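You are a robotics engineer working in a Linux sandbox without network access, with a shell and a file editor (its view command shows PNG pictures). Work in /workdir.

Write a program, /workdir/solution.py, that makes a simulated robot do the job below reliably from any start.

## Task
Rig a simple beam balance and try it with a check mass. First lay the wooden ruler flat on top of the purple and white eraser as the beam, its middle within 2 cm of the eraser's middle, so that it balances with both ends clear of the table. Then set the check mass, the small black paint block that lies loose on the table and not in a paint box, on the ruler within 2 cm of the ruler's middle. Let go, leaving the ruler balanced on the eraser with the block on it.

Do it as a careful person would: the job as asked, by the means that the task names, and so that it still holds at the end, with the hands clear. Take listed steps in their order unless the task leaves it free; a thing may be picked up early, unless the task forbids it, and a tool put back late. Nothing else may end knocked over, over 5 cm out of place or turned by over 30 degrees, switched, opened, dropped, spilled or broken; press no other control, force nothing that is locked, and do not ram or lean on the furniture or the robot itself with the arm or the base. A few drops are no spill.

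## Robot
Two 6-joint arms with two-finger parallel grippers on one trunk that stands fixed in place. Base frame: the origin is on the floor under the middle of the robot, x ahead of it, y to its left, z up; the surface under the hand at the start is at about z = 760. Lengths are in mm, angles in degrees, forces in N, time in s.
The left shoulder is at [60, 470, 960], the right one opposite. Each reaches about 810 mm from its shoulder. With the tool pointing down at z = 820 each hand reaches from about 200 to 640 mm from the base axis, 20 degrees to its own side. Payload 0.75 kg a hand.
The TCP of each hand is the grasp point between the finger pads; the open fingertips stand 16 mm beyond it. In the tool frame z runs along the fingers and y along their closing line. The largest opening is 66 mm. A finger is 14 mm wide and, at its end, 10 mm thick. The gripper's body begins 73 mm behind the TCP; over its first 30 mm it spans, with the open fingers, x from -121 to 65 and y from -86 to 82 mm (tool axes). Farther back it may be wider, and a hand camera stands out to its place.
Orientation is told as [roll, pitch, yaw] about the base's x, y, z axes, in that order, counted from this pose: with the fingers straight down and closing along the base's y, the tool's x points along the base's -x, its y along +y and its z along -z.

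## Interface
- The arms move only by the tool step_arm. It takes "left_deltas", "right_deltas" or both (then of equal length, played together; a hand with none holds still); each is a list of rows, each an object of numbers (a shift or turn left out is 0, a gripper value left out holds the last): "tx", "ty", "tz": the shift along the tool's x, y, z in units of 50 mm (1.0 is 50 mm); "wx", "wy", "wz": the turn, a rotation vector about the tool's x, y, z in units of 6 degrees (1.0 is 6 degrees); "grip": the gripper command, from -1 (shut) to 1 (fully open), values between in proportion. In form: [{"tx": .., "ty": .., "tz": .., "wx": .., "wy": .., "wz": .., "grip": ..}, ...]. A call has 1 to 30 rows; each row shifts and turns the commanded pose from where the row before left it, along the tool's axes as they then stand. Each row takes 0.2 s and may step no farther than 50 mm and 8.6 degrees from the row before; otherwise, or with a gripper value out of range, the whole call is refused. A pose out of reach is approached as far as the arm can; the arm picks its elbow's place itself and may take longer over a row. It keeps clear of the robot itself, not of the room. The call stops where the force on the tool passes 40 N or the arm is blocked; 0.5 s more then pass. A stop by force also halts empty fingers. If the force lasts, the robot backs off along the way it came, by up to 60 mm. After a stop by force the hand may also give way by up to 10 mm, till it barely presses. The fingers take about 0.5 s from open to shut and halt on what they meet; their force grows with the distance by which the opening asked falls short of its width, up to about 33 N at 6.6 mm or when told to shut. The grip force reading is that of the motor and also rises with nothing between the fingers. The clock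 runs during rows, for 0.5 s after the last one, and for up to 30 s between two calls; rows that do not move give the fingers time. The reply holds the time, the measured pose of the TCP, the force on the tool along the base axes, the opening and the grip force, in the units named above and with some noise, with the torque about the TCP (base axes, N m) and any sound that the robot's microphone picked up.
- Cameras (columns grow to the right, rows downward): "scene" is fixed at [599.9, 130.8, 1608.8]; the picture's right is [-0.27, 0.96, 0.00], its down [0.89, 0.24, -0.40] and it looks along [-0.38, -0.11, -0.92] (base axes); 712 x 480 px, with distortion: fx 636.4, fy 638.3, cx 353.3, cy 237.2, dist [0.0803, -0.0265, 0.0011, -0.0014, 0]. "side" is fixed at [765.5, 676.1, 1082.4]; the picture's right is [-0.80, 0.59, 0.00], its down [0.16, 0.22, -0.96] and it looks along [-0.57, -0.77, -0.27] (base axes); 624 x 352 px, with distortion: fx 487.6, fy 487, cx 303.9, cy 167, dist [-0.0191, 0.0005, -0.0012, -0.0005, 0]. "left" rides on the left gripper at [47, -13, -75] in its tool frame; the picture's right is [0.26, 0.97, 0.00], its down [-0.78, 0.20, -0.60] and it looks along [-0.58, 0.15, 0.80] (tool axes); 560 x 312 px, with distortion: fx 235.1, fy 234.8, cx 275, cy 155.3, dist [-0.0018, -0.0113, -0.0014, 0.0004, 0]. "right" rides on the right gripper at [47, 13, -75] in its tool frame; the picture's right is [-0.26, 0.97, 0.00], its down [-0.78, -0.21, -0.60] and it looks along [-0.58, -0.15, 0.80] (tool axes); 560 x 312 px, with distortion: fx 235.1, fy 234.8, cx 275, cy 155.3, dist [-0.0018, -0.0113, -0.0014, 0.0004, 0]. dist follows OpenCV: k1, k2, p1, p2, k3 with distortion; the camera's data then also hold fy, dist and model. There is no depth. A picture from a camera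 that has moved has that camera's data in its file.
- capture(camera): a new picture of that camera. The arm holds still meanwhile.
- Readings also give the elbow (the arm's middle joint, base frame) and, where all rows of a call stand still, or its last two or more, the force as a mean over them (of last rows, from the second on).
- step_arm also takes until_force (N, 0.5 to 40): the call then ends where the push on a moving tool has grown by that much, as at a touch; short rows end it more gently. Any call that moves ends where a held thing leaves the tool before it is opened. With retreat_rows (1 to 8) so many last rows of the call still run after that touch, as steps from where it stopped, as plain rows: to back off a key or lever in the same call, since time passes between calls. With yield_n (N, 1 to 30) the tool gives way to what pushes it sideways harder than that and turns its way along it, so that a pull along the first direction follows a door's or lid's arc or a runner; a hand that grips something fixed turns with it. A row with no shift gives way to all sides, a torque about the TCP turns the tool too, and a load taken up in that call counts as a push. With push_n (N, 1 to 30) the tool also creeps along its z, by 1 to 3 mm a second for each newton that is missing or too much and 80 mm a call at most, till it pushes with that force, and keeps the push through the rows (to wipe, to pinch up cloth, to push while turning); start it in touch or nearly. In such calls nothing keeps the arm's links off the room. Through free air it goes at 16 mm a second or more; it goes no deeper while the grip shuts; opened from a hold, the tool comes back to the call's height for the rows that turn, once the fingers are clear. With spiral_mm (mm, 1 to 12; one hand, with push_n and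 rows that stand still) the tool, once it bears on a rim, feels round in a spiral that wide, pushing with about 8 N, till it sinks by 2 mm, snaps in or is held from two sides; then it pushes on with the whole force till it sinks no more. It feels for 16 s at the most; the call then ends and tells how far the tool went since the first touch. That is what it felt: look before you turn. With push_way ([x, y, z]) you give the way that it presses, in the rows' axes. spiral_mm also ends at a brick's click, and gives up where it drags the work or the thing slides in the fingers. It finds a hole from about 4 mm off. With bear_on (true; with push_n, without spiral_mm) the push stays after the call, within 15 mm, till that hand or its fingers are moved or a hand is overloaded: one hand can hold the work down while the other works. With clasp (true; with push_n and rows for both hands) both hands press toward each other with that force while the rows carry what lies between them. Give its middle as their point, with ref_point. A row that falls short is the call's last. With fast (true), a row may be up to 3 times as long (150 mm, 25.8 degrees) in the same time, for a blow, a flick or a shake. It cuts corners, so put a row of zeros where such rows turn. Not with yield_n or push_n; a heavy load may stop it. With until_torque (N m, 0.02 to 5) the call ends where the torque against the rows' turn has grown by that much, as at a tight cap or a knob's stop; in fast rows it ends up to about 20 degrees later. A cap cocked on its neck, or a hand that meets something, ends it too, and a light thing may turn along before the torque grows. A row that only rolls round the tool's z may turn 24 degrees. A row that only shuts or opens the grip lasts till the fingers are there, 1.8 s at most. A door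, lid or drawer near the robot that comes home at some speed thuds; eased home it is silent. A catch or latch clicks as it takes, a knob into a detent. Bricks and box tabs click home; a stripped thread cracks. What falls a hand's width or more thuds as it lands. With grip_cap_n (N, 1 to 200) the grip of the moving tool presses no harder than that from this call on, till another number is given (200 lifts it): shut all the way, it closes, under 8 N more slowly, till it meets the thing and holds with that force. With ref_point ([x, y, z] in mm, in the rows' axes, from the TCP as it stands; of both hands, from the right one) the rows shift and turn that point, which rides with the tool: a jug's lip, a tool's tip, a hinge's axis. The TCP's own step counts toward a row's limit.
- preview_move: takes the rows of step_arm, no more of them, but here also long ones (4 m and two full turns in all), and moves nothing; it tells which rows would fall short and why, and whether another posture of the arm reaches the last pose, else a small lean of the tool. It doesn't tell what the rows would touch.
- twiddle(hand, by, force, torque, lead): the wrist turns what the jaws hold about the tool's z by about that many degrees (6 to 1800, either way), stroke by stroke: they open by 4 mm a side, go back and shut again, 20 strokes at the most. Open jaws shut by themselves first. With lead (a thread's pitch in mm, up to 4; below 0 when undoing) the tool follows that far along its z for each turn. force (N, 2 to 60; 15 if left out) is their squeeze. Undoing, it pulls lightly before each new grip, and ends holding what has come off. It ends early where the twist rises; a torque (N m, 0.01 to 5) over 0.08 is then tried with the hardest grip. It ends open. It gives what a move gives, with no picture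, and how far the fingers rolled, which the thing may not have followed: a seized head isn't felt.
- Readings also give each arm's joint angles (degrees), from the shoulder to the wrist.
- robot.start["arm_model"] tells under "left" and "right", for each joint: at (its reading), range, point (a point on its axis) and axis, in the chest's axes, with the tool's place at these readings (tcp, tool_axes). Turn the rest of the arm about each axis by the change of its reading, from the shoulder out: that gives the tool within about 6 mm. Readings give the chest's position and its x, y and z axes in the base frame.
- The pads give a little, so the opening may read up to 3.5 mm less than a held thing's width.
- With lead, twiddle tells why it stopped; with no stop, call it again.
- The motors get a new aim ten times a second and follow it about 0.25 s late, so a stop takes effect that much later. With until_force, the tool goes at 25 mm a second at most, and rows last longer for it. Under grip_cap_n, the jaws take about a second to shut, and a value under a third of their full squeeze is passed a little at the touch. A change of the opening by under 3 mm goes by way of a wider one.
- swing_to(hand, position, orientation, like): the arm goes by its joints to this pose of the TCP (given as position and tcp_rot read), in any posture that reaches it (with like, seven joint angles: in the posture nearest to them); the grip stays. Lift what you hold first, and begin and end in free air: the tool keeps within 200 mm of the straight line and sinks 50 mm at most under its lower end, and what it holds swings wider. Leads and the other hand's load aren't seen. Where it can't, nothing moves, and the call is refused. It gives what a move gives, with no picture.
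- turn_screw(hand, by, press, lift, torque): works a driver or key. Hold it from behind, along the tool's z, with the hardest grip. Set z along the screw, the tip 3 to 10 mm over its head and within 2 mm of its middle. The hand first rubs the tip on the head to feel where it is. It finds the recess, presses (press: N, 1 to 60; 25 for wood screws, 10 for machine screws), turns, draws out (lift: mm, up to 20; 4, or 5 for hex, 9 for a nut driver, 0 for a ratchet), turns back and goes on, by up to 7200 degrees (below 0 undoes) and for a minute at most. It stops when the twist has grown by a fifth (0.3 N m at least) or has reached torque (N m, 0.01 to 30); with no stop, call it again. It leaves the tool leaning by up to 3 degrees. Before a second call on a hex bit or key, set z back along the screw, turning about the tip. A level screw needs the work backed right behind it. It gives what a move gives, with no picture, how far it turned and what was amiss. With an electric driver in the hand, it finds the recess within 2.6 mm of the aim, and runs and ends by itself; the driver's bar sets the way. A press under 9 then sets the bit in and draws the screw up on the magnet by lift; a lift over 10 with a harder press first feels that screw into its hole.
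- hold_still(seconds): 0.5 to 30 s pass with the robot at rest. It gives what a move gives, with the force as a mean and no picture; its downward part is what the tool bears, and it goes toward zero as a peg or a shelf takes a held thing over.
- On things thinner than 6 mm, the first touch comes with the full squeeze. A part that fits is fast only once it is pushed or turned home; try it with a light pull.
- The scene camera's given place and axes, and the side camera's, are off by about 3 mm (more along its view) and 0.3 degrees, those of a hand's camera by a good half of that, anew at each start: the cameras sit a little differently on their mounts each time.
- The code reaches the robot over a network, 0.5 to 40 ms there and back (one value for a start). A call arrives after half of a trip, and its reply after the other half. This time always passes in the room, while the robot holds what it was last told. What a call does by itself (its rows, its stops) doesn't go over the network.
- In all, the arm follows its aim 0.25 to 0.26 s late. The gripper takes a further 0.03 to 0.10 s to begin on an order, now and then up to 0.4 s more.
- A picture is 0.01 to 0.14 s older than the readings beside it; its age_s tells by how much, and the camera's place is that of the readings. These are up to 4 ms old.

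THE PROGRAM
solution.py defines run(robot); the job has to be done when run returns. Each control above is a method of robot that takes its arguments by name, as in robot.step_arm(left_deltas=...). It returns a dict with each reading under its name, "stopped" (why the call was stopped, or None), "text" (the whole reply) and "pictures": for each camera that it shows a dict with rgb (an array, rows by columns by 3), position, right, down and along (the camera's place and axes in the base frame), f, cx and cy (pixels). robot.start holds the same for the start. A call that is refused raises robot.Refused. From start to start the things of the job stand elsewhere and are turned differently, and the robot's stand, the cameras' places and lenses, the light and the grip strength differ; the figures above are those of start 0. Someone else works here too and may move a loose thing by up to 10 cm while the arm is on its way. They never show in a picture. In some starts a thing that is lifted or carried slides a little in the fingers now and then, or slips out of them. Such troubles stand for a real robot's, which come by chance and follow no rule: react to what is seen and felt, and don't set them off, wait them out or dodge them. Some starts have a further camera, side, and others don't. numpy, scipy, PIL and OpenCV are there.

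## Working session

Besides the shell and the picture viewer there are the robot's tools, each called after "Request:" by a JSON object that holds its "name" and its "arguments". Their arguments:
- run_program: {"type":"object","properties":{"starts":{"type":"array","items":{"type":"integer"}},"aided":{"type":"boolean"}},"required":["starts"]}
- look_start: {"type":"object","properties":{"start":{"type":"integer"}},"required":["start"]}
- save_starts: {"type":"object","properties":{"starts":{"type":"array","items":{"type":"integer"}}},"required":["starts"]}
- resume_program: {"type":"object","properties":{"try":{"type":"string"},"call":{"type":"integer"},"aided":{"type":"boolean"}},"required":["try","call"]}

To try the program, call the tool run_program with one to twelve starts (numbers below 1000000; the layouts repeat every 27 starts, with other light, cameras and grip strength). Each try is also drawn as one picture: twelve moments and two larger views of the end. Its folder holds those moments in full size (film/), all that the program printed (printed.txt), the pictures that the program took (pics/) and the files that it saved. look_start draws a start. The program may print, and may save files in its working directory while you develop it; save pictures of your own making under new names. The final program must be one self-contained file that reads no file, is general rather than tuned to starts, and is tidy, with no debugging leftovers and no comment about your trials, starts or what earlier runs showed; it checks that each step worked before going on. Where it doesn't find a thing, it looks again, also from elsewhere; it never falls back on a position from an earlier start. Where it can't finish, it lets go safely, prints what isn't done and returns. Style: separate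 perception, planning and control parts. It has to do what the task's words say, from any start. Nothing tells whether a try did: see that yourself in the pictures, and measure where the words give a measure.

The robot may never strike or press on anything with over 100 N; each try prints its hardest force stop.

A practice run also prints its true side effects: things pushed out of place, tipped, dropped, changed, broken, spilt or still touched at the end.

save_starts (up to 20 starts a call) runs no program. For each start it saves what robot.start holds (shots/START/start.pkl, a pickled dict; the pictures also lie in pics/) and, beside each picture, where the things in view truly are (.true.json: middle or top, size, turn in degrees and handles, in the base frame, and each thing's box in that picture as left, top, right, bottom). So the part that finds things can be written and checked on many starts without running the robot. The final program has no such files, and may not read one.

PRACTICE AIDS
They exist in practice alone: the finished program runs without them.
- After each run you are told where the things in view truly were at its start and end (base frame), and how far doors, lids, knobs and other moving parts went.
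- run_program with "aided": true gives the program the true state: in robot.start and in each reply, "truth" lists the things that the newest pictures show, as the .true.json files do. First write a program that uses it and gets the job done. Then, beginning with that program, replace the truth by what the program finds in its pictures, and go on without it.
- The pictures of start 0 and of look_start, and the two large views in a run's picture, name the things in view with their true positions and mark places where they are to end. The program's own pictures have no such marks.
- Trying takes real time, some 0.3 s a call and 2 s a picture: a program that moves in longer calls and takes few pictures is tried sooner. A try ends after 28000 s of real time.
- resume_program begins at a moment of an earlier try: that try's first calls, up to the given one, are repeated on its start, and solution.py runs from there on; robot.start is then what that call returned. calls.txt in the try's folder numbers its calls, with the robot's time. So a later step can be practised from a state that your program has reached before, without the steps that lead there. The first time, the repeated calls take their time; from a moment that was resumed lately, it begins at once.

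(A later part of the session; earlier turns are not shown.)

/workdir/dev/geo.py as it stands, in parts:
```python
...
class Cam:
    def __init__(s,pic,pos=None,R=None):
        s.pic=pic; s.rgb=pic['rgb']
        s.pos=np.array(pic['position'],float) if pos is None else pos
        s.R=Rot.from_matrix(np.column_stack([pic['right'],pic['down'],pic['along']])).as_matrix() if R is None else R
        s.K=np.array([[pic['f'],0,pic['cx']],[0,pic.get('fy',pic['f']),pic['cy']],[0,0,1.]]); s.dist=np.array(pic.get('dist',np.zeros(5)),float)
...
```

View /workdir/v/a.png

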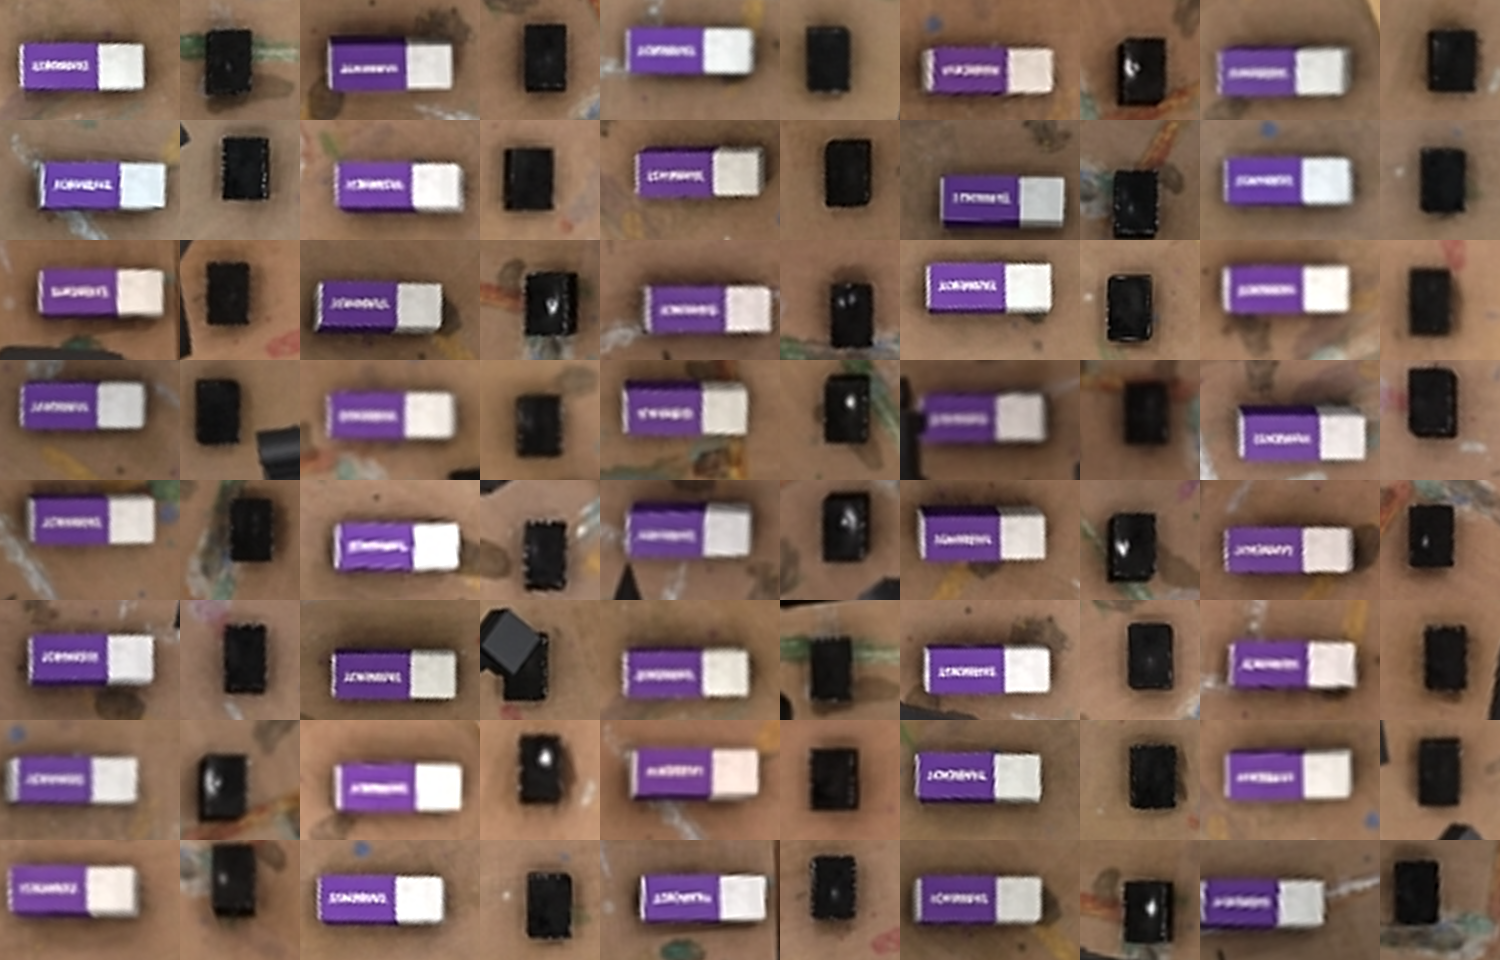

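```bash
cd /workdir; mkdir -p src; cat > src/a_head.py <<'E'
"""Rig a beam balance: lay the ruler on the eraser, then set the paint block on the ruler.

The scene camera's view of the table is the map in which everything is measured. The arms' readings
are some degrees off, so a hand is located in that map by matching its camera's picture to the paint
stains on the table; heights are settled by touch. The job is a loop of looking, moving one thing
and looking again, so that a thing that was moved, has slid or has fallen is simply taken up anew.

Lengths are in mm and angles in degrees. A pose is a 4 x 4 matrix.
"""
from dataclasses import dataclass, replace

import cv2
import numpy as np
from scipy.spatial.transform import Rotation

TABLE_Z = 760.0
SIZES = {"ruler": (312.0, 34.0, 3.0), "eraser": (62.0, 22.0, 12.0), "block": (32.0, 21.0, 10.0)}
HANDS = ("left", "right")
SHOULDERS = {"left": np.array([60.0, 470.0, 960.0]), "right": np.array([60.0, -470.0, 960.0])}
TOOL_DOWN = np.diag([-1.0, 1.0, -1.0])
TCP_TO_TIPS = 16.0
FULL_OPENING = 66.0


# ======================================================================================== geometry

def make_pose(position, axes=np.eye(3)):
    pose = np.eye(4)
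    pose[:3, :3], pose[:3, 3] = axes, position
    return pose


def turn(order, angles):
    return Rotation.from_euler(order, angles, degrees=True).as_matrix()


def shifted(pose, shift):
    return make_pose(pose[:3, 3] + shift, pose[:3, :3])


def transform(pose, points):
    return points @ pose[:3, :3].T + pose[:3, 3]


def rotation_between(start, end):
    """The rotation vector (base axes, degrees) that turns one pose's axes into another's."""
    return Rotation.from_matrix(end[:3, :3] @ start[:3, :3].T).as_rotvec(degrees=True)


def nudged(pose, step):
    """The pose shifted by step[:3] and turned about its origin by the rotation vector step[3:]."""
    axes = Rotation.from_rotvec(step[3:], degrees=True).as_matrix() @ pose[:3, :3]
    return make_pose(pose[:3, 3] + step[:3], axes)


def wrap(angle):
    return (angle + 180.0) % 360.0 - 180.0


def direction(heading):
    return np.stack([np.cos(np.radians(heading)), np.sin(np.radians(heading))], axis=-1)


@dataclass
class Thing:
    """A box whose x axis runs along its length and whose z axis points up."""
    kind: str
    pose: np.ndarray

    @property
    def size(self):
        return np.array(SIZES[self.kind])

    @property
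    def centre(self):
        return self.pose[:3, 3]

    @property
    def heading(self):
        return np.degrees(np.arctan2(self.pose[1, 0], self.pose[0, 0]))

    @property
    def tilt(self):
        return np.degrees(np.arccos(np.clip(self.pose[2, 2], -1.0, 1.0)))

    @property
    def bottom(self):
        return self.centre[2] - self.size[2] / 2

    @property
    def top(self):
        return self.centre[2] + self.size[2] / 2

    def corners(self, margin=0.0):
        signs = np.array([[x, y, z] for x in (-1, 1) for y in (-1, 1) for z in (-1, 1)])
        return transform(self.pose, signs * (self.size / 2 + [margin, margin, 0.0]))

    def distance_to(self, other):
        return np.linalg.norm(self.centre[:2] - other.centre[:2])


def lying(kind, place, heading, bottom=TABLE_Z):
    return Thing(kind, make_pose([*place[:2], bottom + SIZES[kind][2] / 2], turn("z", heading)))


class Grid:
    """A level raster of the base frame: rows run along x, columns along y."""

    def __init__(self, low, high, pitch):
        self.low, self.pitch = np.array(low, float), pitch
        axes = [np.arange(a, b, pitch) for a, b in zip(low, high)]
        self.xy = np.stack(np.meshgrid(*axes, indexing="ij"), axis=-1)

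    def points(self, z=TABLE_Z):
        return np.dstack([self.xy, np.full(self.xy.shape[:2], z)])

    def cells(self, xy):
        cells = np.rint((xy - self.low) / self.pitch).astype(int)
        return tuple(np.clip(cells[..., k], 0, self.xy.shape[k] - 1) for k in (0, 1))


WORK_AREA = Grid((150.0, -480.0), (750.0, 480.0), 2.0)

E
cat > src/b_perception.py <<'E'

# ====================================================================================== perception

def blur(image, sigma):
    return cv2.GaussianBlur(image, (0, 0), sigma)


def square(side):
    return np.ones((side, side), np.uint8)


def sample(image, pixels):
    pixels = pixels.astype(np.float32)
    return cv2.remap(image, pixels[..., 0], pixels[..., 1], cv2.INTER_LINEAR)


class View:
    """One picture with its camera. Colours are logarithmic: brightness, red/green, green/blue."""

    def __init__(self, picture):
        axes = np.column_stack([picture["right"], picture["down"], picture["along"]])
        self.pose = make_pose(picture["position"], Rotation.from_matrix(axes).as_matrix())
        self.focal = np.array([picture["f"], picture.get("fy", picture["f"])])
        self.principal = np.array([picture["cx"], picture["cy"]])
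        self.distortion = picture.get("dist", np.zeros(5))
        self.rgb = np.asarray(picture["rgb"], np.float32)
        red, green, blue = np.moveaxis(np.log(self.rgb + 8.0), 2, 0)
        self.colour = np.dstack([(red + green + blue) / 3, red - green, green - blue])
        self.whole = np.ones(self.rgb.shape[:2], np.float32)
        self.table = 1.0 - self._dark_parts()

    def _dark_parts(self):
        """The robot, its fingers and other big dark things."""
        value = blur(self.rgb.max(axis=2), 0.8)
        dark = (value < 0.42 * np.percentile(value, 80)).astype(np.uint8)
        dark = cv2.morphologyEx(dark, cv2.MORPH_OPEN, square(5))
        dark = cv2.morphologyEx(dark, cv2.MORPH_CLOSE, square(9))
        return cv2.dilate(dark, square(7)).astype(np.float32)

    def project(self, points):
        local = (points - self.pose[:3, 3]) @ self.pose[:3, :3]
        x, y = np.moveaxis(local[..., :2] / np.maximum(local[..., 2:], 1e-3), -1, 0)
        k1, k2, p1, p2, k3 = self.distortion
        r2 = np.minimum(x * x + y * y, 2.5)
        gain = 1 + r2 * (k1 + r2 * (k2 + r2 * k3))
        bent = np.stack([x * gain + 2 * p1 * x * y + p2 * (r2 + 2 * x * x),
                         y * gain + 2 * p2 * x * y + p1 * (r2 + 2 * y * y)], axis=-1)
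        return np.clip(bent * self.focal + self.principal, -1e4, 1e4)

    def silhouette(self, thing, margin=0.0):
        mask = np.zeros_like(self.whole)
        hull = cv2.convexHull(self.project(thing.corners(margin)).astype(np.int32))
        return cv2.fillConvexPoly(mask, hull, 1.0)

    def mark_off_table(self, things):
        for thing in things:
            self.table *= 1.0 - self.silhouette(thing, margin=6.0)

    def plan_view(self, z):
        """The work area seen from straight above, in colours relative to the table's, and where it shows."""
        pixels = self.project(WORK_AREA.points(z))
        colour, shown = sample(self.colour, pixels), sample(self.whole, pixels) > 0.99
        x, y = np.moveaxis(WORK_AREA.xy, 2, 0)
        wood = (sample(self.table, pixels) > 0.99) & (x > 310) & (x < 560) & (np.abs(y) < 320)
        if wood.sum() < 100:
            return np.zeros_like(colour), np.zeros_like(shown)
        return (colour - np.median(colour[wood], axis=0)) * shown[..., None], shown


# --- Locating a hand's camera by the stains on the table.

POSE_SPREAD = np.array([12.0, 12.0, 8.0, 3.5, 3.5, 3.5])


def ground_in_view(view, pitch, margin=0.0):
    height = view.pose[2, 3] - TABLE_Z
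    middle = view.pose[:2, 3] + view.pose[:2, 2] * height * 1.3
    half = min(1.9 * height, 340.0) + margin
    return Grid(middle - half, middle + half, pitch)


def stains(view, grid, detail):
    """The table's band-passed colour on a grid, and where it is usable."""
    points = grid.points()
    pixels = view.project(points)
    steep = np.linalg.norm(points - view.pose[:3, 3], axis=2) < 3.2 * (view.pose[2, 3] - TABLE_Z)
    usable = ((sample(view.table, pixels) > 0.99) & steep).astype(np.float32)
    colour = sample(view.colour, pixels) * np.float32([1, 2, 2]) * usable[..., None]
    fine, wide = (blur(colour, s / grid.pitch) / (blur(usable, s / grid.pitch)[..., None] + 1e-4)
                  for s in (detail, 4 * detail))
    return np.tanh((fine - wide) / 0.12) * usable[..., None], usable


def ground_motion(view, points):
    """How the table points under fixed pixels move as the camera is nudged by POSE_SPREAD."""
    rays = points - view.pose[:3, 3]
    shift = np.concatenate([np.tile(np.eye(2), (len(rays), 1, 1)), -(rays[:, :2] / rays[:, 2:])[..., None]], 2)
    swing = np.radians(np.stack([np.cross(axis, rays) for axis in np.eye(3)], axis=2))
    return np.concatenate([shift, shift @ swing], axis=2) * POSE_SPREAD


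def align_by_patches(view, scene):
    """Rough alignment: match patches over a wide range and keep the pose that most of them agree on."""
    half, reach = 11, 22
    grid = ground_in_view(view, 2.5, margin=60.0)
    (seen, seen_ok), (known, known_ok) = stains(view, grid, 2.5), stains(scene, grid, 2.5)
    points, shifts, weights = [], [], []
    for i in range(half + reach, seen.shape[0] - half - reach, 7):
        for j in range(half + reach, seen.shape[1] - half - reach, 7):
            patch = np.s_[i - half:i + half + 1, j - half:j + half + 1]
            around = np.s_[i - half - reach:i + half + reach + 1, j - half - reach:j + half + reach + 1]
            if seen_ok[patch].mean() < 0.65 or known_ok[patch].mean() < 0.3:
                continue
            _, score, _, (column, row) = cv2.minMaxLoc(
                cv2.matchTemplate(known[around], seen[patch], cv2.TM_CCORR_NORMED))
            if score > 0.4:
                points.append([*grid.xy[i, j], TABLE_Z])
                shifts.append([(row - reach) * grid.pitch, (column - reach) * grid.pitch])
                weights.append(score)
    if len(points) < 6:
        return
    motion, shifts, weights = ground_motion(view, np.array(points)), np.array(shifts), np.array(weights)
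    draw = np.random.default_rng(0)
    best_support, best_step = 0.0, np.zeros(6)
    for _ in range(200):
        agreeing = draw.choice(len(points), 3, replace=False)
        for _ in range(3):
            rows = motion[agreeing].reshape(-1, 6)
            step = np.linalg.solve(rows.T @ rows + 4 * np.eye(6), rows.T @ shifts[agreeing].ravel())
            agreeing = np.linalg.norm(motion @ step - shifts, axis=1) < 4.5
        support = weights[agreeing].sum() - 0.15 * step @ step
        if support > best_support:
            best_support, best_step = support, step
    view.pose = nudged(view.pose, best_step * POSE_SPREAD)


def align_by_pixels(view, scene, detail):
    """Fine alignment. Returns the share of the common ground that matches and the doubt in degrees."""
    grid = ground_in_view(view, 0.8 * detail)
    known, known_ok = stains(scene, grid, detail)
    match, doubt = 0.0, np.inf
    for _ in range(8):
        seen, seen_ok = stains(view, grid, detail)
        common = cv2.erode(seen_ok * known_ok, square(3))
        at = common > 0
        if at.sum() * grid.pitch ** 2 < 2500:
            return 0.0, np.inf
        area = blur(common, 10 / grid.pitch)[at]
        seen_power, known_power, product = (blur((a * b).sum(axis=2) * common, 10 / grid.pitch)[at] / area + 1e-4
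                                            for a, b in ((seen, seen), (known, known), (seen, known)))
        likeness = np.clip(product / np.sqrt(seen_power * known_power), 0.0, 1.0)
        weight = likeness ** 2 / (0.003 + 2 * known_power * (1 - likeness)) / 25
        gain = np.sqrt(known_power / seen_power)[:, None]
        seen_slope, known_slope = (np.stack(np.gradient(image, grid.pitch, axis=(0, 1)), axis=-1)[at]
                                   for image in (seen, known))
        rows = (known_slope + gain[..., None] * seen_slope) / 2 @ ground_motion(view, grid.points()[at])
        weighted = (rows * weight[:, None, None]).reshape(-1, 6).T
        covariance = np.linalg.inv(weighted @ rows.reshape(-1, 6) + np.eye(6))
        step = covariance @ weighted @ (gain * seen[at] - known[at]).ravel() * POSE_SPREAD
        view.pose = nudged(view.pose, step)
        match, doubt = np.mean(likeness > 0.6), (np.sqrt(np.diag(covariance)) * POSE_SPREAD)[3:].max()
        if np.abs(step[:3]).max() < 0.1 and np.abs(step[3:]).max() < 0.05:
            break
    return match, doubt


def locate_camera(view, scene, roughly_known):
    """Move the view's pose to where its picture fits the scene view. Leaves it and returns False if none does."""
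    guess = view.pose
    for patch_rounds in ((0, 2) if roughly_known else (2,)):
        for _ in range(patch_rounds):
            align_by_patches(view, scene)
        align_by_pixels(view, scene, 3.0)
        match, doubt = align_by_pixels(view, scene, 1.8)
        view.quality = (round(match, 2), round(doubt, 2), patch_rounds)  # DEV
        if match > 0.45 and doubt < 0.4 and np.linalg.norm(rotation_between(guess, view.pose)) < 12:
            return True
        view.pose = guess
    return False


# --- Finding the things.

class TurnedPlan:
    """Means over rectangles, for every place of a plan view at once, in axes turned by a heading."""
    SIDE = 600

    def __init__(self, image, heading):
        along, across = direction(heading), direction(heading + 90.0)
        axes = np.array([[along[1], across[1]], [along[0], across[0]]])
        middle = np.array(image.shape[1::-1]) / 2
        self.to_plan = np.column_stack([axes, middle - axes @ np.full(2, self.SIDE / 2)])
        self.image = cv2.warpAffine(image, self.to_plan, (self.SIDE, self.SIDE),
                                    flags=cv2.INTER_LINEAR | cv2.WARP_INVERSE_MAP)
        self.means = {}

    def mean(self, channel, along, across, length, width):
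        window = tuple(int(extent / WORK_AREA.pitch) // 2 * 2 + 1 for extent in (length, width))
        if (channel, window) not in self.means:
            self.means[channel, window] = cv2.blur(self.image[..., channel], window)
        offset = (-round(across / WORK_AREA.pitch), -round(along / WORK_AREA.pitch))
        return np.roll(self.means[channel, window], offset, axis=(0, 1))

    def place(self, pixel):
        return WORK_AREA.low + (self.to_plan @ [*pixel, 1.0])[::-1] * WORK_AREA.pitch


def ramp(value, zero, one):
    return np.clip((value - zero) / (one - zero), 0.0, 1.0)


def ruler_evidence(light, red, yellow):
    wood = ramp(np.abs(red), 0.16, 0.08) * ramp(np.abs(yellow - 0.08), 0.3, 0.2) * ramp(light, -0.7, -0.4)
    return [(0.6 * light + 1.4 * yellow) * wood, wood, wood * ramp(yellow, 0.03, 0.09)]


def ruler_score(plan):
    """A strip that is lighter and yellower than the wood on both sides of it and beyond its ends."""
    inside = plan.mean(0, 0, 0, 52, 26)
    sides = [ramp(inside - plan.mean(0, 0, side, 52, 6), 0.0, 0.25) * ramp(plan.mean(1, 0, side, 52, 6), 0.2, 0.7)
             for side in (-24, 24)]
    piece = np.minimum(*sides) * ramp(plan.mean(2, 0, 0, 52, 26), 0.2, 0.7)
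    pieces = [np.roll(piece, round(along / WORK_AREA.pitch), axis=1) for along in range(-130, 131, 52)]
    ends = [ramp(plan.mean(0, end * 150, 0, 10, 26) - plan.mean(0, end * 162, 0, 10, 26), 0.0, 0.3) for end in (-1, 1)]
    return (sum(pieces) + 0.75 * sum(ends)) / 7.5


def eraser_evidence(light, red, yellow):
    purple = ramp(yellow, -0.3, -0.65) * ramp(light, -1.0, -0.6) * ramp(red, -0.15, 0.0)
    white = ramp(light, 0.0, 0.3) * ramp(yellow, -0.03, -0.13) * (1 - purple)
    return [purple, white]


def eraser_score(plan):
    """A purple sleeve with a white end."""
    beside = np.maximum(plan.mean(0, -10, -20, 38, 6), plan.mean(0, -10, 20, 38, 6))
    sleeve = plan.mean(0, -10, 0, 38, 18) - beside
    return sleeve * (0.4 + 0.6 * plan.mean(1, 22, 0, 18, 18))


def block_evidence(light, red, yellow):
    wood = ramp(light, -0.8, -0.5) * ramp(red, -0.2, -0.1) * ramp(yellow, -0.2, -0.1)
    return [ramp(light, -0.6, -1.05), wood]


def block_score(plan):
    """A black patch with bare wood round it, unlike the pans in the paint box."""
    ring = [(0, -20, 30, 6), (0, 20, 30, 6), (-26, 0, 6, 18), (26, 0, 6, 18)]
    wood = sum(plan.mean(1, *side) for side in ring) / 4
    dark = np.max([plan.mean(0, *side) for side in ring], axis=0)
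    return plan.mean(0, 0, 0, 30, 18) * ramp(wood, 0.1, 0.7) * (1 - 0.6 * dark)


FINDERS = {"ruler": (ruler_evidence, ruler_score, np.arange(0, 180, 2.5), 0.5),
           "eraser": (eraser_evidence, eraser_score, np.arange(0, 360, 10), 0.4),
           "block": (block_evidence, block_score, np.arange(0, 180, 10), 0.5)}


def find_thing(view, kind):
    """The best match for a thing anywhere in the work area, taken as lying on the table; None if it is poor."""
    evidence, score, headings, least = FINDERS[kind]
    colour, shown = view.plan_view(TABLE_Z + SIZES[kind][2] * 0.7)
    image = np.dstack(evidence(*np.moveaxis(colour, 2, 0))).astype(np.float32) * shown[..., None]
    best, found = least, None
    for heading in headings:
        plan = TurnedPlan(image, heading)
        _, value, _, pixel = cv2.minMaxLoc(score(plan))
        if value > best:
            best, found = value, lying(kind, plan.place(pixel), heading)
    view.score = best  # DEV
    return found


# --- Fitting a thing's outline.

def outline_contrast(view, kind):
    """An image that is higher on the thing than round it, and the least step that counts as its edge."""
    light, _, yellow = np.moveaxis(view.colour, 2, 0)
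    if kind == "ruler":
        return 0.6 * light + 1.4 * yellow, 0.1
    if kind == "eraser":
        return np.tanh((np.median(yellow[view.table > 0]) - yellow) / 0.3), 0.25
    return -view.rgb.mean(axis=2) / np.median(view.rgb.mean(axis=2)[view.table > 0]), 0.2


def outline(view, thing):
    """Points on the thing's silhouette and the outward normals there in the picture."""
    corners = thing.corners()
    pixels = view.project(corners)
    hull = cv2.convexHull(pixels.astype(np.float32), returnPoints=False).ravel()
    points, normals = [], []
    for a, b in zip(hull, np.roll(hull, -1)):
        length = np.linalg.norm(corners[b] - corners[a])
        count = int(np.clip(length / 2.5, 1, 40)) if length > 5 else 0
        points.append(corners[a] + np.linspace(0, 1, count + 2)[1:-1, None] * (corners[b] - corners[a]))
        along = view.project(points[-1] + (corners[b] - corners[a]) / length) - view.project(points[-1])
        normals.append(along[:, ::-1] * [1, -1] / (np.linalg.norm(along, axis=1, keepdims=True) + 1e-9))
    return np.vstack(points), np.vstack(normals)


def measure_edges(view, thing, contrast, reach):
    """For each outline point in sight: the pixels to the edge found near it, and whether there is one."""
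    image, least = contrast
    points, normals = outline(view, thing)
    pixels = view.project(points)
    scale = view.focal[0] / np.linalg.norm(points - view.pose[:3, 3], axis=1)
    spacing = np.maximum(reach * scale, 2.0)[:, None] / 10
    line = pixels[:, None] + (spacing * np.arange(-10, 11))[..., None] * normals[:, None]
    inner, outer = line - 1.5 * normals[:, None], line + 1.5 * normals[:, None]
    clear = view.whole if thing.kind == "block" else view.clear
    open_to_view = np.minimum(sample(clear, inner), sample(clear, outer)) > 0.99
    step = (sample(image, inner) - sample(image, outer)) * open_to_view
    peak = 1 + step[:, 1:-1].argmax(axis=1)
    before, top, after = (step[np.arange(len(step)), peak + k] for k in (-1, 0, 1))
    offsets = (peak - 10 + np.clip((after - before) / (2 * (2 * top - before - after) + 1e-6), -1, 1)) * spacing[:, 0]
    found = (top > least) & (top >= np.maximum(before, after)) & (np.minimum(before, after) > 0)
    in_sight = open_to_view[:, 7:14].all(axis=1) | found
    return points[in_sight], normals[in_sight], offsets[in_sight], found[in_sight]


def fit_thing(views, guess, spread, reaches=(6.0, 4.0, 2.5, 2.5)):
    """Fit a thing to its edges in some views. spread is how far it may be from the guess, in its own axes.

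    Returns the thing and, for each view, the share of its outline in sight that lies on an edge.
    """
    spread = np.array(spread, float)
    contrasts = [outline_contrast(view, guess.kind) for view in views]

    def posed(state):
        return replace(guess, pose=guess.pose @ nudged(np.eye(4), state * spread))

    state, shares = np.zeros(6), []
    for reach in reaches:
        thing, rows, offsets, owners, counts = posed(state), [], [], [], []
        changes = [posed(state + 0.01 * unit).pose @ np.linalg.inv(thing.pose) for unit in np.eye(6)]
        for index, (view, contrast) in enumerate(zip(views, contrasts)):
            points, normals, offset, found = measure_edges(view, thing, contrast, reach)
            motion = [((view.project(transform(change, points)) - view.project(points)) * normals).sum(axis=1) / 0.01
                      for change in changes]
            rows.append(np.column_stack(motion)[found])
            offsets.append(offset[found])
            owners.append(np.full(found.sum(), index))
            counts.append(max(len(found), 8))
        rows, offsets, owners = np.vstack(rows), np.concatenate(offsets), np.concatenate(owners)
        step = np.zeros(6)
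        for tolerance in (8.0, 4.0, 2.0, 1.0, 1.0):
            weighted = rows.T / (1 + ((offsets - rows @ step) / tolerance) ** 2)
            step = np.linalg.solve(weighted @ rows + np.eye(6), weighted @ offsets - state)
        state = state + step
        on_edge = np.abs(offsets - rows @ step) < 2.0
        shares = [np.sum(on_edge & (owners == index)) / count for index, count in enumerate(counts)]
    return posed(state), shares

E
python3 - <<'E'
import re
s=open('/workdir/src/b_perception.py').read()
s=s.replace("        self.table = 1.0 - self._dark_parts()\n","        self.clear = 1.0 - self._dark_parts()\n        self.table = self.clear.copy()\n")
open('/workdir/src/b_perception.py','w').write(s)
E
cat > dev/load.py <<'E'
import glob, pickle, json, sys, time, numpy as np
np.set_printoptions(suppress=True,linewidth=220,precision=2)
exec(''.join(open(f).read() for f in sorted(glob.glob('/workdir/src/*.py'))))
NAMES={'ruler':'ruler','eraser':'eraser','block':'lamp black paint pan'}
def true_things(lst):
    t={x['name']:x for x in lst}; out={}
    for k,n in NAMES.items():
        if n in t:
            out[k]=lying(k,t[n]['centre'],t[n]['yaw']+(90 if k=='block' else 0),t[n]['foot_top_z'][0]); out[k].raw=t[n]
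    return out
E
cat > dev/t_find.py <<'E'
exec(open('/workdir/dev/load.py').read())
for i in map(int,sys.argv[1:]):
    s=pickle.load(open(f'shots/{i}/start.pkl','rb')); v=View(s['pictures']['scene'])
    T=true_things(json.load(open(f'shots/{i}/pics/000_scene.true.json'))['things']); o=f'{i:3d} '; t0=time.time()
    for k in SIZES:
        f=find_thing(v,k)
        if f is None: o+=f'{k} NONE | '; continue
        g,sh=fit_thing([v],f,[5,5,.01,.01,.01,10])
        d=g.centre[:2]-T[k].centre[:2]
        o+=f"{k} {v.score:.2f} {sh[0]:.2f} d {d[0]:5.1f} {d[1]:5.1f} {wrap(2*(g.heading-T[k].heading))/2:5.1f} ({g.distance_to(f):.1f}){'!!!' if np.linalg.norm(d)>20 else ''}| "
    print(o,round(time.time()-t0,1))
E
python3 dev/t_find.py $(seq 0 39)
```

```text
  0 ruler 0.72 1.00 d  -0.6   4.8   0.6 (1.2)| eraser 0.85 0.82 d   0.5   5.2  -0.3 (0.8)| block 1.00 0.87 d   0.4   4.7  -0.3 (1.4)|  3.9
  1 ruler 0.85 1.00 d   1.2   4.0   0.5 (2.9)| eraser 0.87 0.98 d   1.7   4.6  -0.9 (1.6)| block 1.00 1.00 d   1.1   3.2   0.0 (1.2)|  4.4
  2 ruler 0.63 0.81 d -21.6 -101.2  -0.2 (3.9)!!!| eraser 0.84 0.78 d   1.6   3.4  -2.0 (2.9)| block 0.98 1.00 d   1.1   5.2  -0.9 (0.9)|  3.8
  3 ruler 1.00 1.00 d   1.1   4.5   0.2 (0.9)| eraser 0.88 1.00 d   1.5   4.5   1.0 (0.7)| block 0.89 1.00 d   0.5   4.4   1.4 (2.8)|  3.3
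  4 ruler 0.97 0.98 d   8.1   0.0   0.1 (1.6)| eraser 0.82 0.85 d   8.1   0.0   2.1 (2.5)| block 0.98 1.00 d   7.4  -2.4   0.8 (0.3)|  3.5
  5 ruler 1.00 0.99 d   3.3   5.6   0.1 (3.1)| eraser 0.86 0.97 d   4.7   6.1  -0.2 (0.4)| block 0.99 0.98 d   3.2   5.0   1.2 (0.6)|  3.8
  6 ruler 1.00 1.00 d  -2.5   1.5  -0.3 (2.9)| eraser 0.86 1.00 d  -2.8   1.1  -0.2 (1.5)| block 0.98 1.00 d  -3.7   1.4  -0.5 (0.9)|  3.7
  7 ruler 1.00 1.00 d  -3.4  -0.6  -0.0 (3.5)| eraser 0.88 1.00 d  -3.5   0.4  -0.9 (2.1)| block 1.00 1.00 d  -3.2   1.6  -1.1 (0.7)|  3.3
  8 ruler 1.00 0.99 d  -9.9   4.0  -0.3 (1.3)| eraser 0.87 1.00 d  -9.7   4.0   0.5 (0.6)| block 0.96 0.96 d -10.3   3.4   0.5 (1.8)|  3.5
  9 ruler 1.00 1.00 d   1.2  -1.3   0.3 (3.3)| eraser 0.85 0.81 d   0.5  -2.2  -2.5 (2.9)| block 1.00 1.00 d   1.7  -2.3  -0.0 (0.4)|  4.1
 10 ruler 0.81 0.99 d  -5.7   4.9   0.1 (1.8)| eraser 0.86 1.00 d  -5.3   5.0  -0.1 (2.3)| block 0.96 1.00 d  -4.1   4.6  -1.2 (1.6)|  3.2
 11 ruler 1.00 1.00 d  -3.3  -2.7   0.2 (3.3)| eraser 0.85 1.00 d  -4.1  -2.1   0.2 (1.4)| block 0.87 1.00 d  -3.5  -1.5   0.5 (0.7)|  3.4
 12 ruler 0.74 1.00 d  -7.0   8.4  -0.4 (1.1)| eraser 0.83 0.72 d  -5.8  10.2   3.9 (1.0)| block 0.94 1.00 d  -7.0   6.3   0.3 (0.7)|  3.8
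 13 ruler 0.67 0.99 d   6.2   3.3   0.2 (3.0)| eraser 0.87 1.00 d   7.4   2.5   0.4 (1.2)| block 0.99 1.00 d   8.1   1.0   2.1 (1.5)|  4.7
 14 ruler 0.79 1.00 d  -4.1  -2.2   0.1 (1.5)| eraser 0.83 0.78 d  -5.9  -3.6   2.6 (1.3)| block 1.00 0.87 d  -4.8  -1.6   0.3 (0.4)|  4.2
 15 ruler 0.95 0.99 d  -2.7   9.1   0.2 (5.5)| eraser 0.83 1.00 d  -2.9   7.8   0.2 (1.3)| block 0.98 1.00 d  -4.2   9.9  -1.0 (1.8)|  4.6
 16 ruler 1.00 1.00 d   0.9   3.1  -0.4 (3.2)| eraser 0.83 0.78 d   0.3   4.1   3.5 (2.0)| block 0.97 1.00 d   0.1   2.5  -2.9 (0.5)|  4.6
 17 ruler 1.00 1.00 d  -2.7   2.2   0.0 (0.5)| eraser 0.85 1.00 d  -3.4   1.8   0.6 (0.6)| block 0.90 1.00 d  -4.3   1.6   0.1 (1.7)|  5.3
 18 ruler 0.70 1.00 d  -2.2   6.0  -0.5 (4.3)| eraser 0.81 0.75 d  -3.5   5.8   3.1 (3.4)| block 1.00 0.96 d  -1.3   4.7   2.1 (0.8)|  4.4
 19 ruler 1.00 0.96 d   9.5  -2.0   0.3 (1.3)| eraser 0.84 0.97 d  11.3  -3.4   0.1 (1.0)| block 1.00 1.00 d  10.3  -6.1   0.5 (2.0)|  4.6
 20 ruler 0.74 1.00 d   5.8  -5.2  -0.8 (1.3)| eraser 0.83 0.96 d   7.5  -6.0   0.3 (1.2)| block 0.98 0.96 d   3.9  -6.4  -1.9 (1.3)|  4.4
 21 ruler 0.99 1.00 d  -0.9   4.8  -0.1 (0.4)| eraser 0.84 1.00 d  -0.6   4.9  -0.2 (1.7)| block 0.97 1.00 d  -2.3   6.4   1.6 (0.9)|  3.8
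 22 ruler 0.93 1.00 d  -1.8   2.5  -0.7 (3.5)| eraser 0.81 1.00 d  -2.0   2.4   0.3 (1.6)| block 0.82 1.00 d  -3.7   2.8  -0.0 (1.8)|  4.4
 23 ruler 1.00 1.00 d  -3.8   0.9   0.5 (4.3)| eraser 0.85 1.00 d  -2.8   1.3  -0.6 (0.7)| block 0.90 1.00 d  -3.1  -0.3   0.4 (1.7)|  3.9
 24 ruler 1.00 1.00 d  -0.5   5.1   0.1 (1.5)| eraser 0.85 0.78 d   1.0   6.4  -3.0 (2.0)| block 0.97 0.98 d   0.3   4.0  -1.4 (0.7)|  4.8
 25 ruler 1.00 1.00 d   1.6  -0.3  -0.0 (1.8)| eraser 0.85 1.00 d   2.0   0.2   0.5 (0.7)| block 1.00 1.00 d   3.0  -0.3   0.4 (1.3)|  4.4
 26 ruler 0.64 1.00 d   8.0  -1.3   0.3 (0.9)| eraser 0.91 1.00 d   8.3  -1.3  -0.5 (1.3)| block 0.87 0.50 d -111.2 586.9   5.3 (3.2)!!!|  4.4
 27 ruler 0.68 1.00 d   3.5  26.0   0.4 (2.3)!!!| eraser 0.86 1.00 d   5.2   6.1  -0.6 (0.8)| block 1.00 0.85 d   6.4   4.0  -1.0 (1.4)|  5.0
 28 ruler 0.85 1.00 d   0.7   5.5   0.5 (1.2)| eraser 0.86 0.88 d   0.4   5.1   1.5 (1.9)| block 0.99 1.00 d   0.6   5.0   0.1 (0.4)|  4.9
 29 ruler 0.63 0.91 d -24.6 -106.9  -0.3 (0.7)!!!| eraser 0.88 1.00 d  -0.4  -1.7  -0.2 (0.8)| block 0.99 0.94 d  -0.4  -2.8  -0.2 (1.0)|  5.4
 30 ruler 1.00 1.00 d  -5.7  -1.4   0.3 (1.8)| eraser 0.82 1.00 d  -6.2  -1.0   1.1 (1.0)| block 0.84 1.00 d  -7.8  -0.5  -0.0 (2.8)|  4.8
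 31 ruler 0.72 0.99 d  -0.6  -4.2  -0.3 (3.8)| eraser 0.85 0.96 d  -0.3  -6.5  -1.6 (1.2)| block 0.89 0.83 d  -2.5  -6.7   0.1 (0.6)|  5.3
 32 ruler 1.00 0.99 d   4.0  -0.8  -0.1 (2.2)| eraser 0.83 0.90 d   5.3  -1.4  -2.3 (0.5)| block 0.99 1.00 d   3.1  -3.4  -0.5 (0.5)|  5.2
 33 ruler 1.00 1.00 d   4.9  -4.0  -0.3 (3.3)| eraser 0.88 1.00 d   5.8  -4.1   0.8 (0.6)| block 1.00 0.93 d   5.4  -5.2  -1.1 (0.8)|  4.7
 34 ruler 1.00 1.00 d  -0.1   2.7   0.1 (2.7)| eraser 0.86 1.00 d   0.7   2.4  -0.0 (1.1)| block 0.99 0.98 d   0.8   2.5   0.3 (2.4)|  4.9
 35 ruler 0.98 0.98 d   7.3  -7.2  -0.4 (2.6)| eraser 0.84 0.94 d   8.3  -8.9  -1.5 (2.0)| block 0.96 1.00 d   8.8  -9.9  -0.1 (1.7)|  5.3
 36 ruler 1.00 1.00 d   2.9  -4.3   0.6 (4.8)| eraser 0.87 1.00 d   4.3  -4.2   0.1 (1.2)| block 1.00 1.00 d   5.0  -4.4  -1.4 (1.1)|  5.6
 37 ruler 0.99 0.98 d  -6.4   1.1  -0.2 (2.5)| eraser 0.87 0.96 d  -6.7   1.8  -0.5 (1.0)| block 0.97 1.00 d  -7.0   0.5   0.2 (0.6)|  4.4
 38 ruler 1.00 1.00 d  -3.8  -4.5  -0.6 (2.1)| eraser 0.87 0.99 d  -2.7  -4.0  -0.2 (1.9)| block 0.83 0.96 d  -3.8  -5.3   2.2 (1.7)|  4.0
 39 ruler 0.72 1.00 d   3.4 -13.6  -0.3 (4.4)| eraser 0.87 0.99 d   2.8 -11.9  -0.2 (1.7)| block 1.00 1.00 d   2.9 -11.9   1.6 (0.9)|  4.3
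```

```bash
cd /workdir; cat > dev/t_plat.py <<'E'
exec(open('/workdir/dev/load.py').read())
ims=[]
for i,c in ((0,'scene'),(6,'scene'),(27,'side'),(3,'side')):
    s=pickle.load(open(f'shots/{i}/start.pkl','rb')); v=View(s['pictures'][c]); im=s['pictures'][c]['rgb'][:,:,::-1].copy()
    for (x,z),col in (((170,830),(0,255,0)),((170,780),(0,0,255))):
        P=np.array([[x,y,z] for y in range(-580,581,20)],float)
        for u in v.project(P): cv2.circle(im,(int(u[0]),int(u[1])),1,col,-1)
    o=np.zeros((480,712,3),np.uint8); o[:im.shape[0],:im.shape[1]]=im; ims.append(o)
cv2.imwrite('v/a.png',np.vstack([np.hstack(ims[:2]),np.hstack(ims[2:])]))
E
python3 dev/t_plat.py
```

```text
(no output)
```

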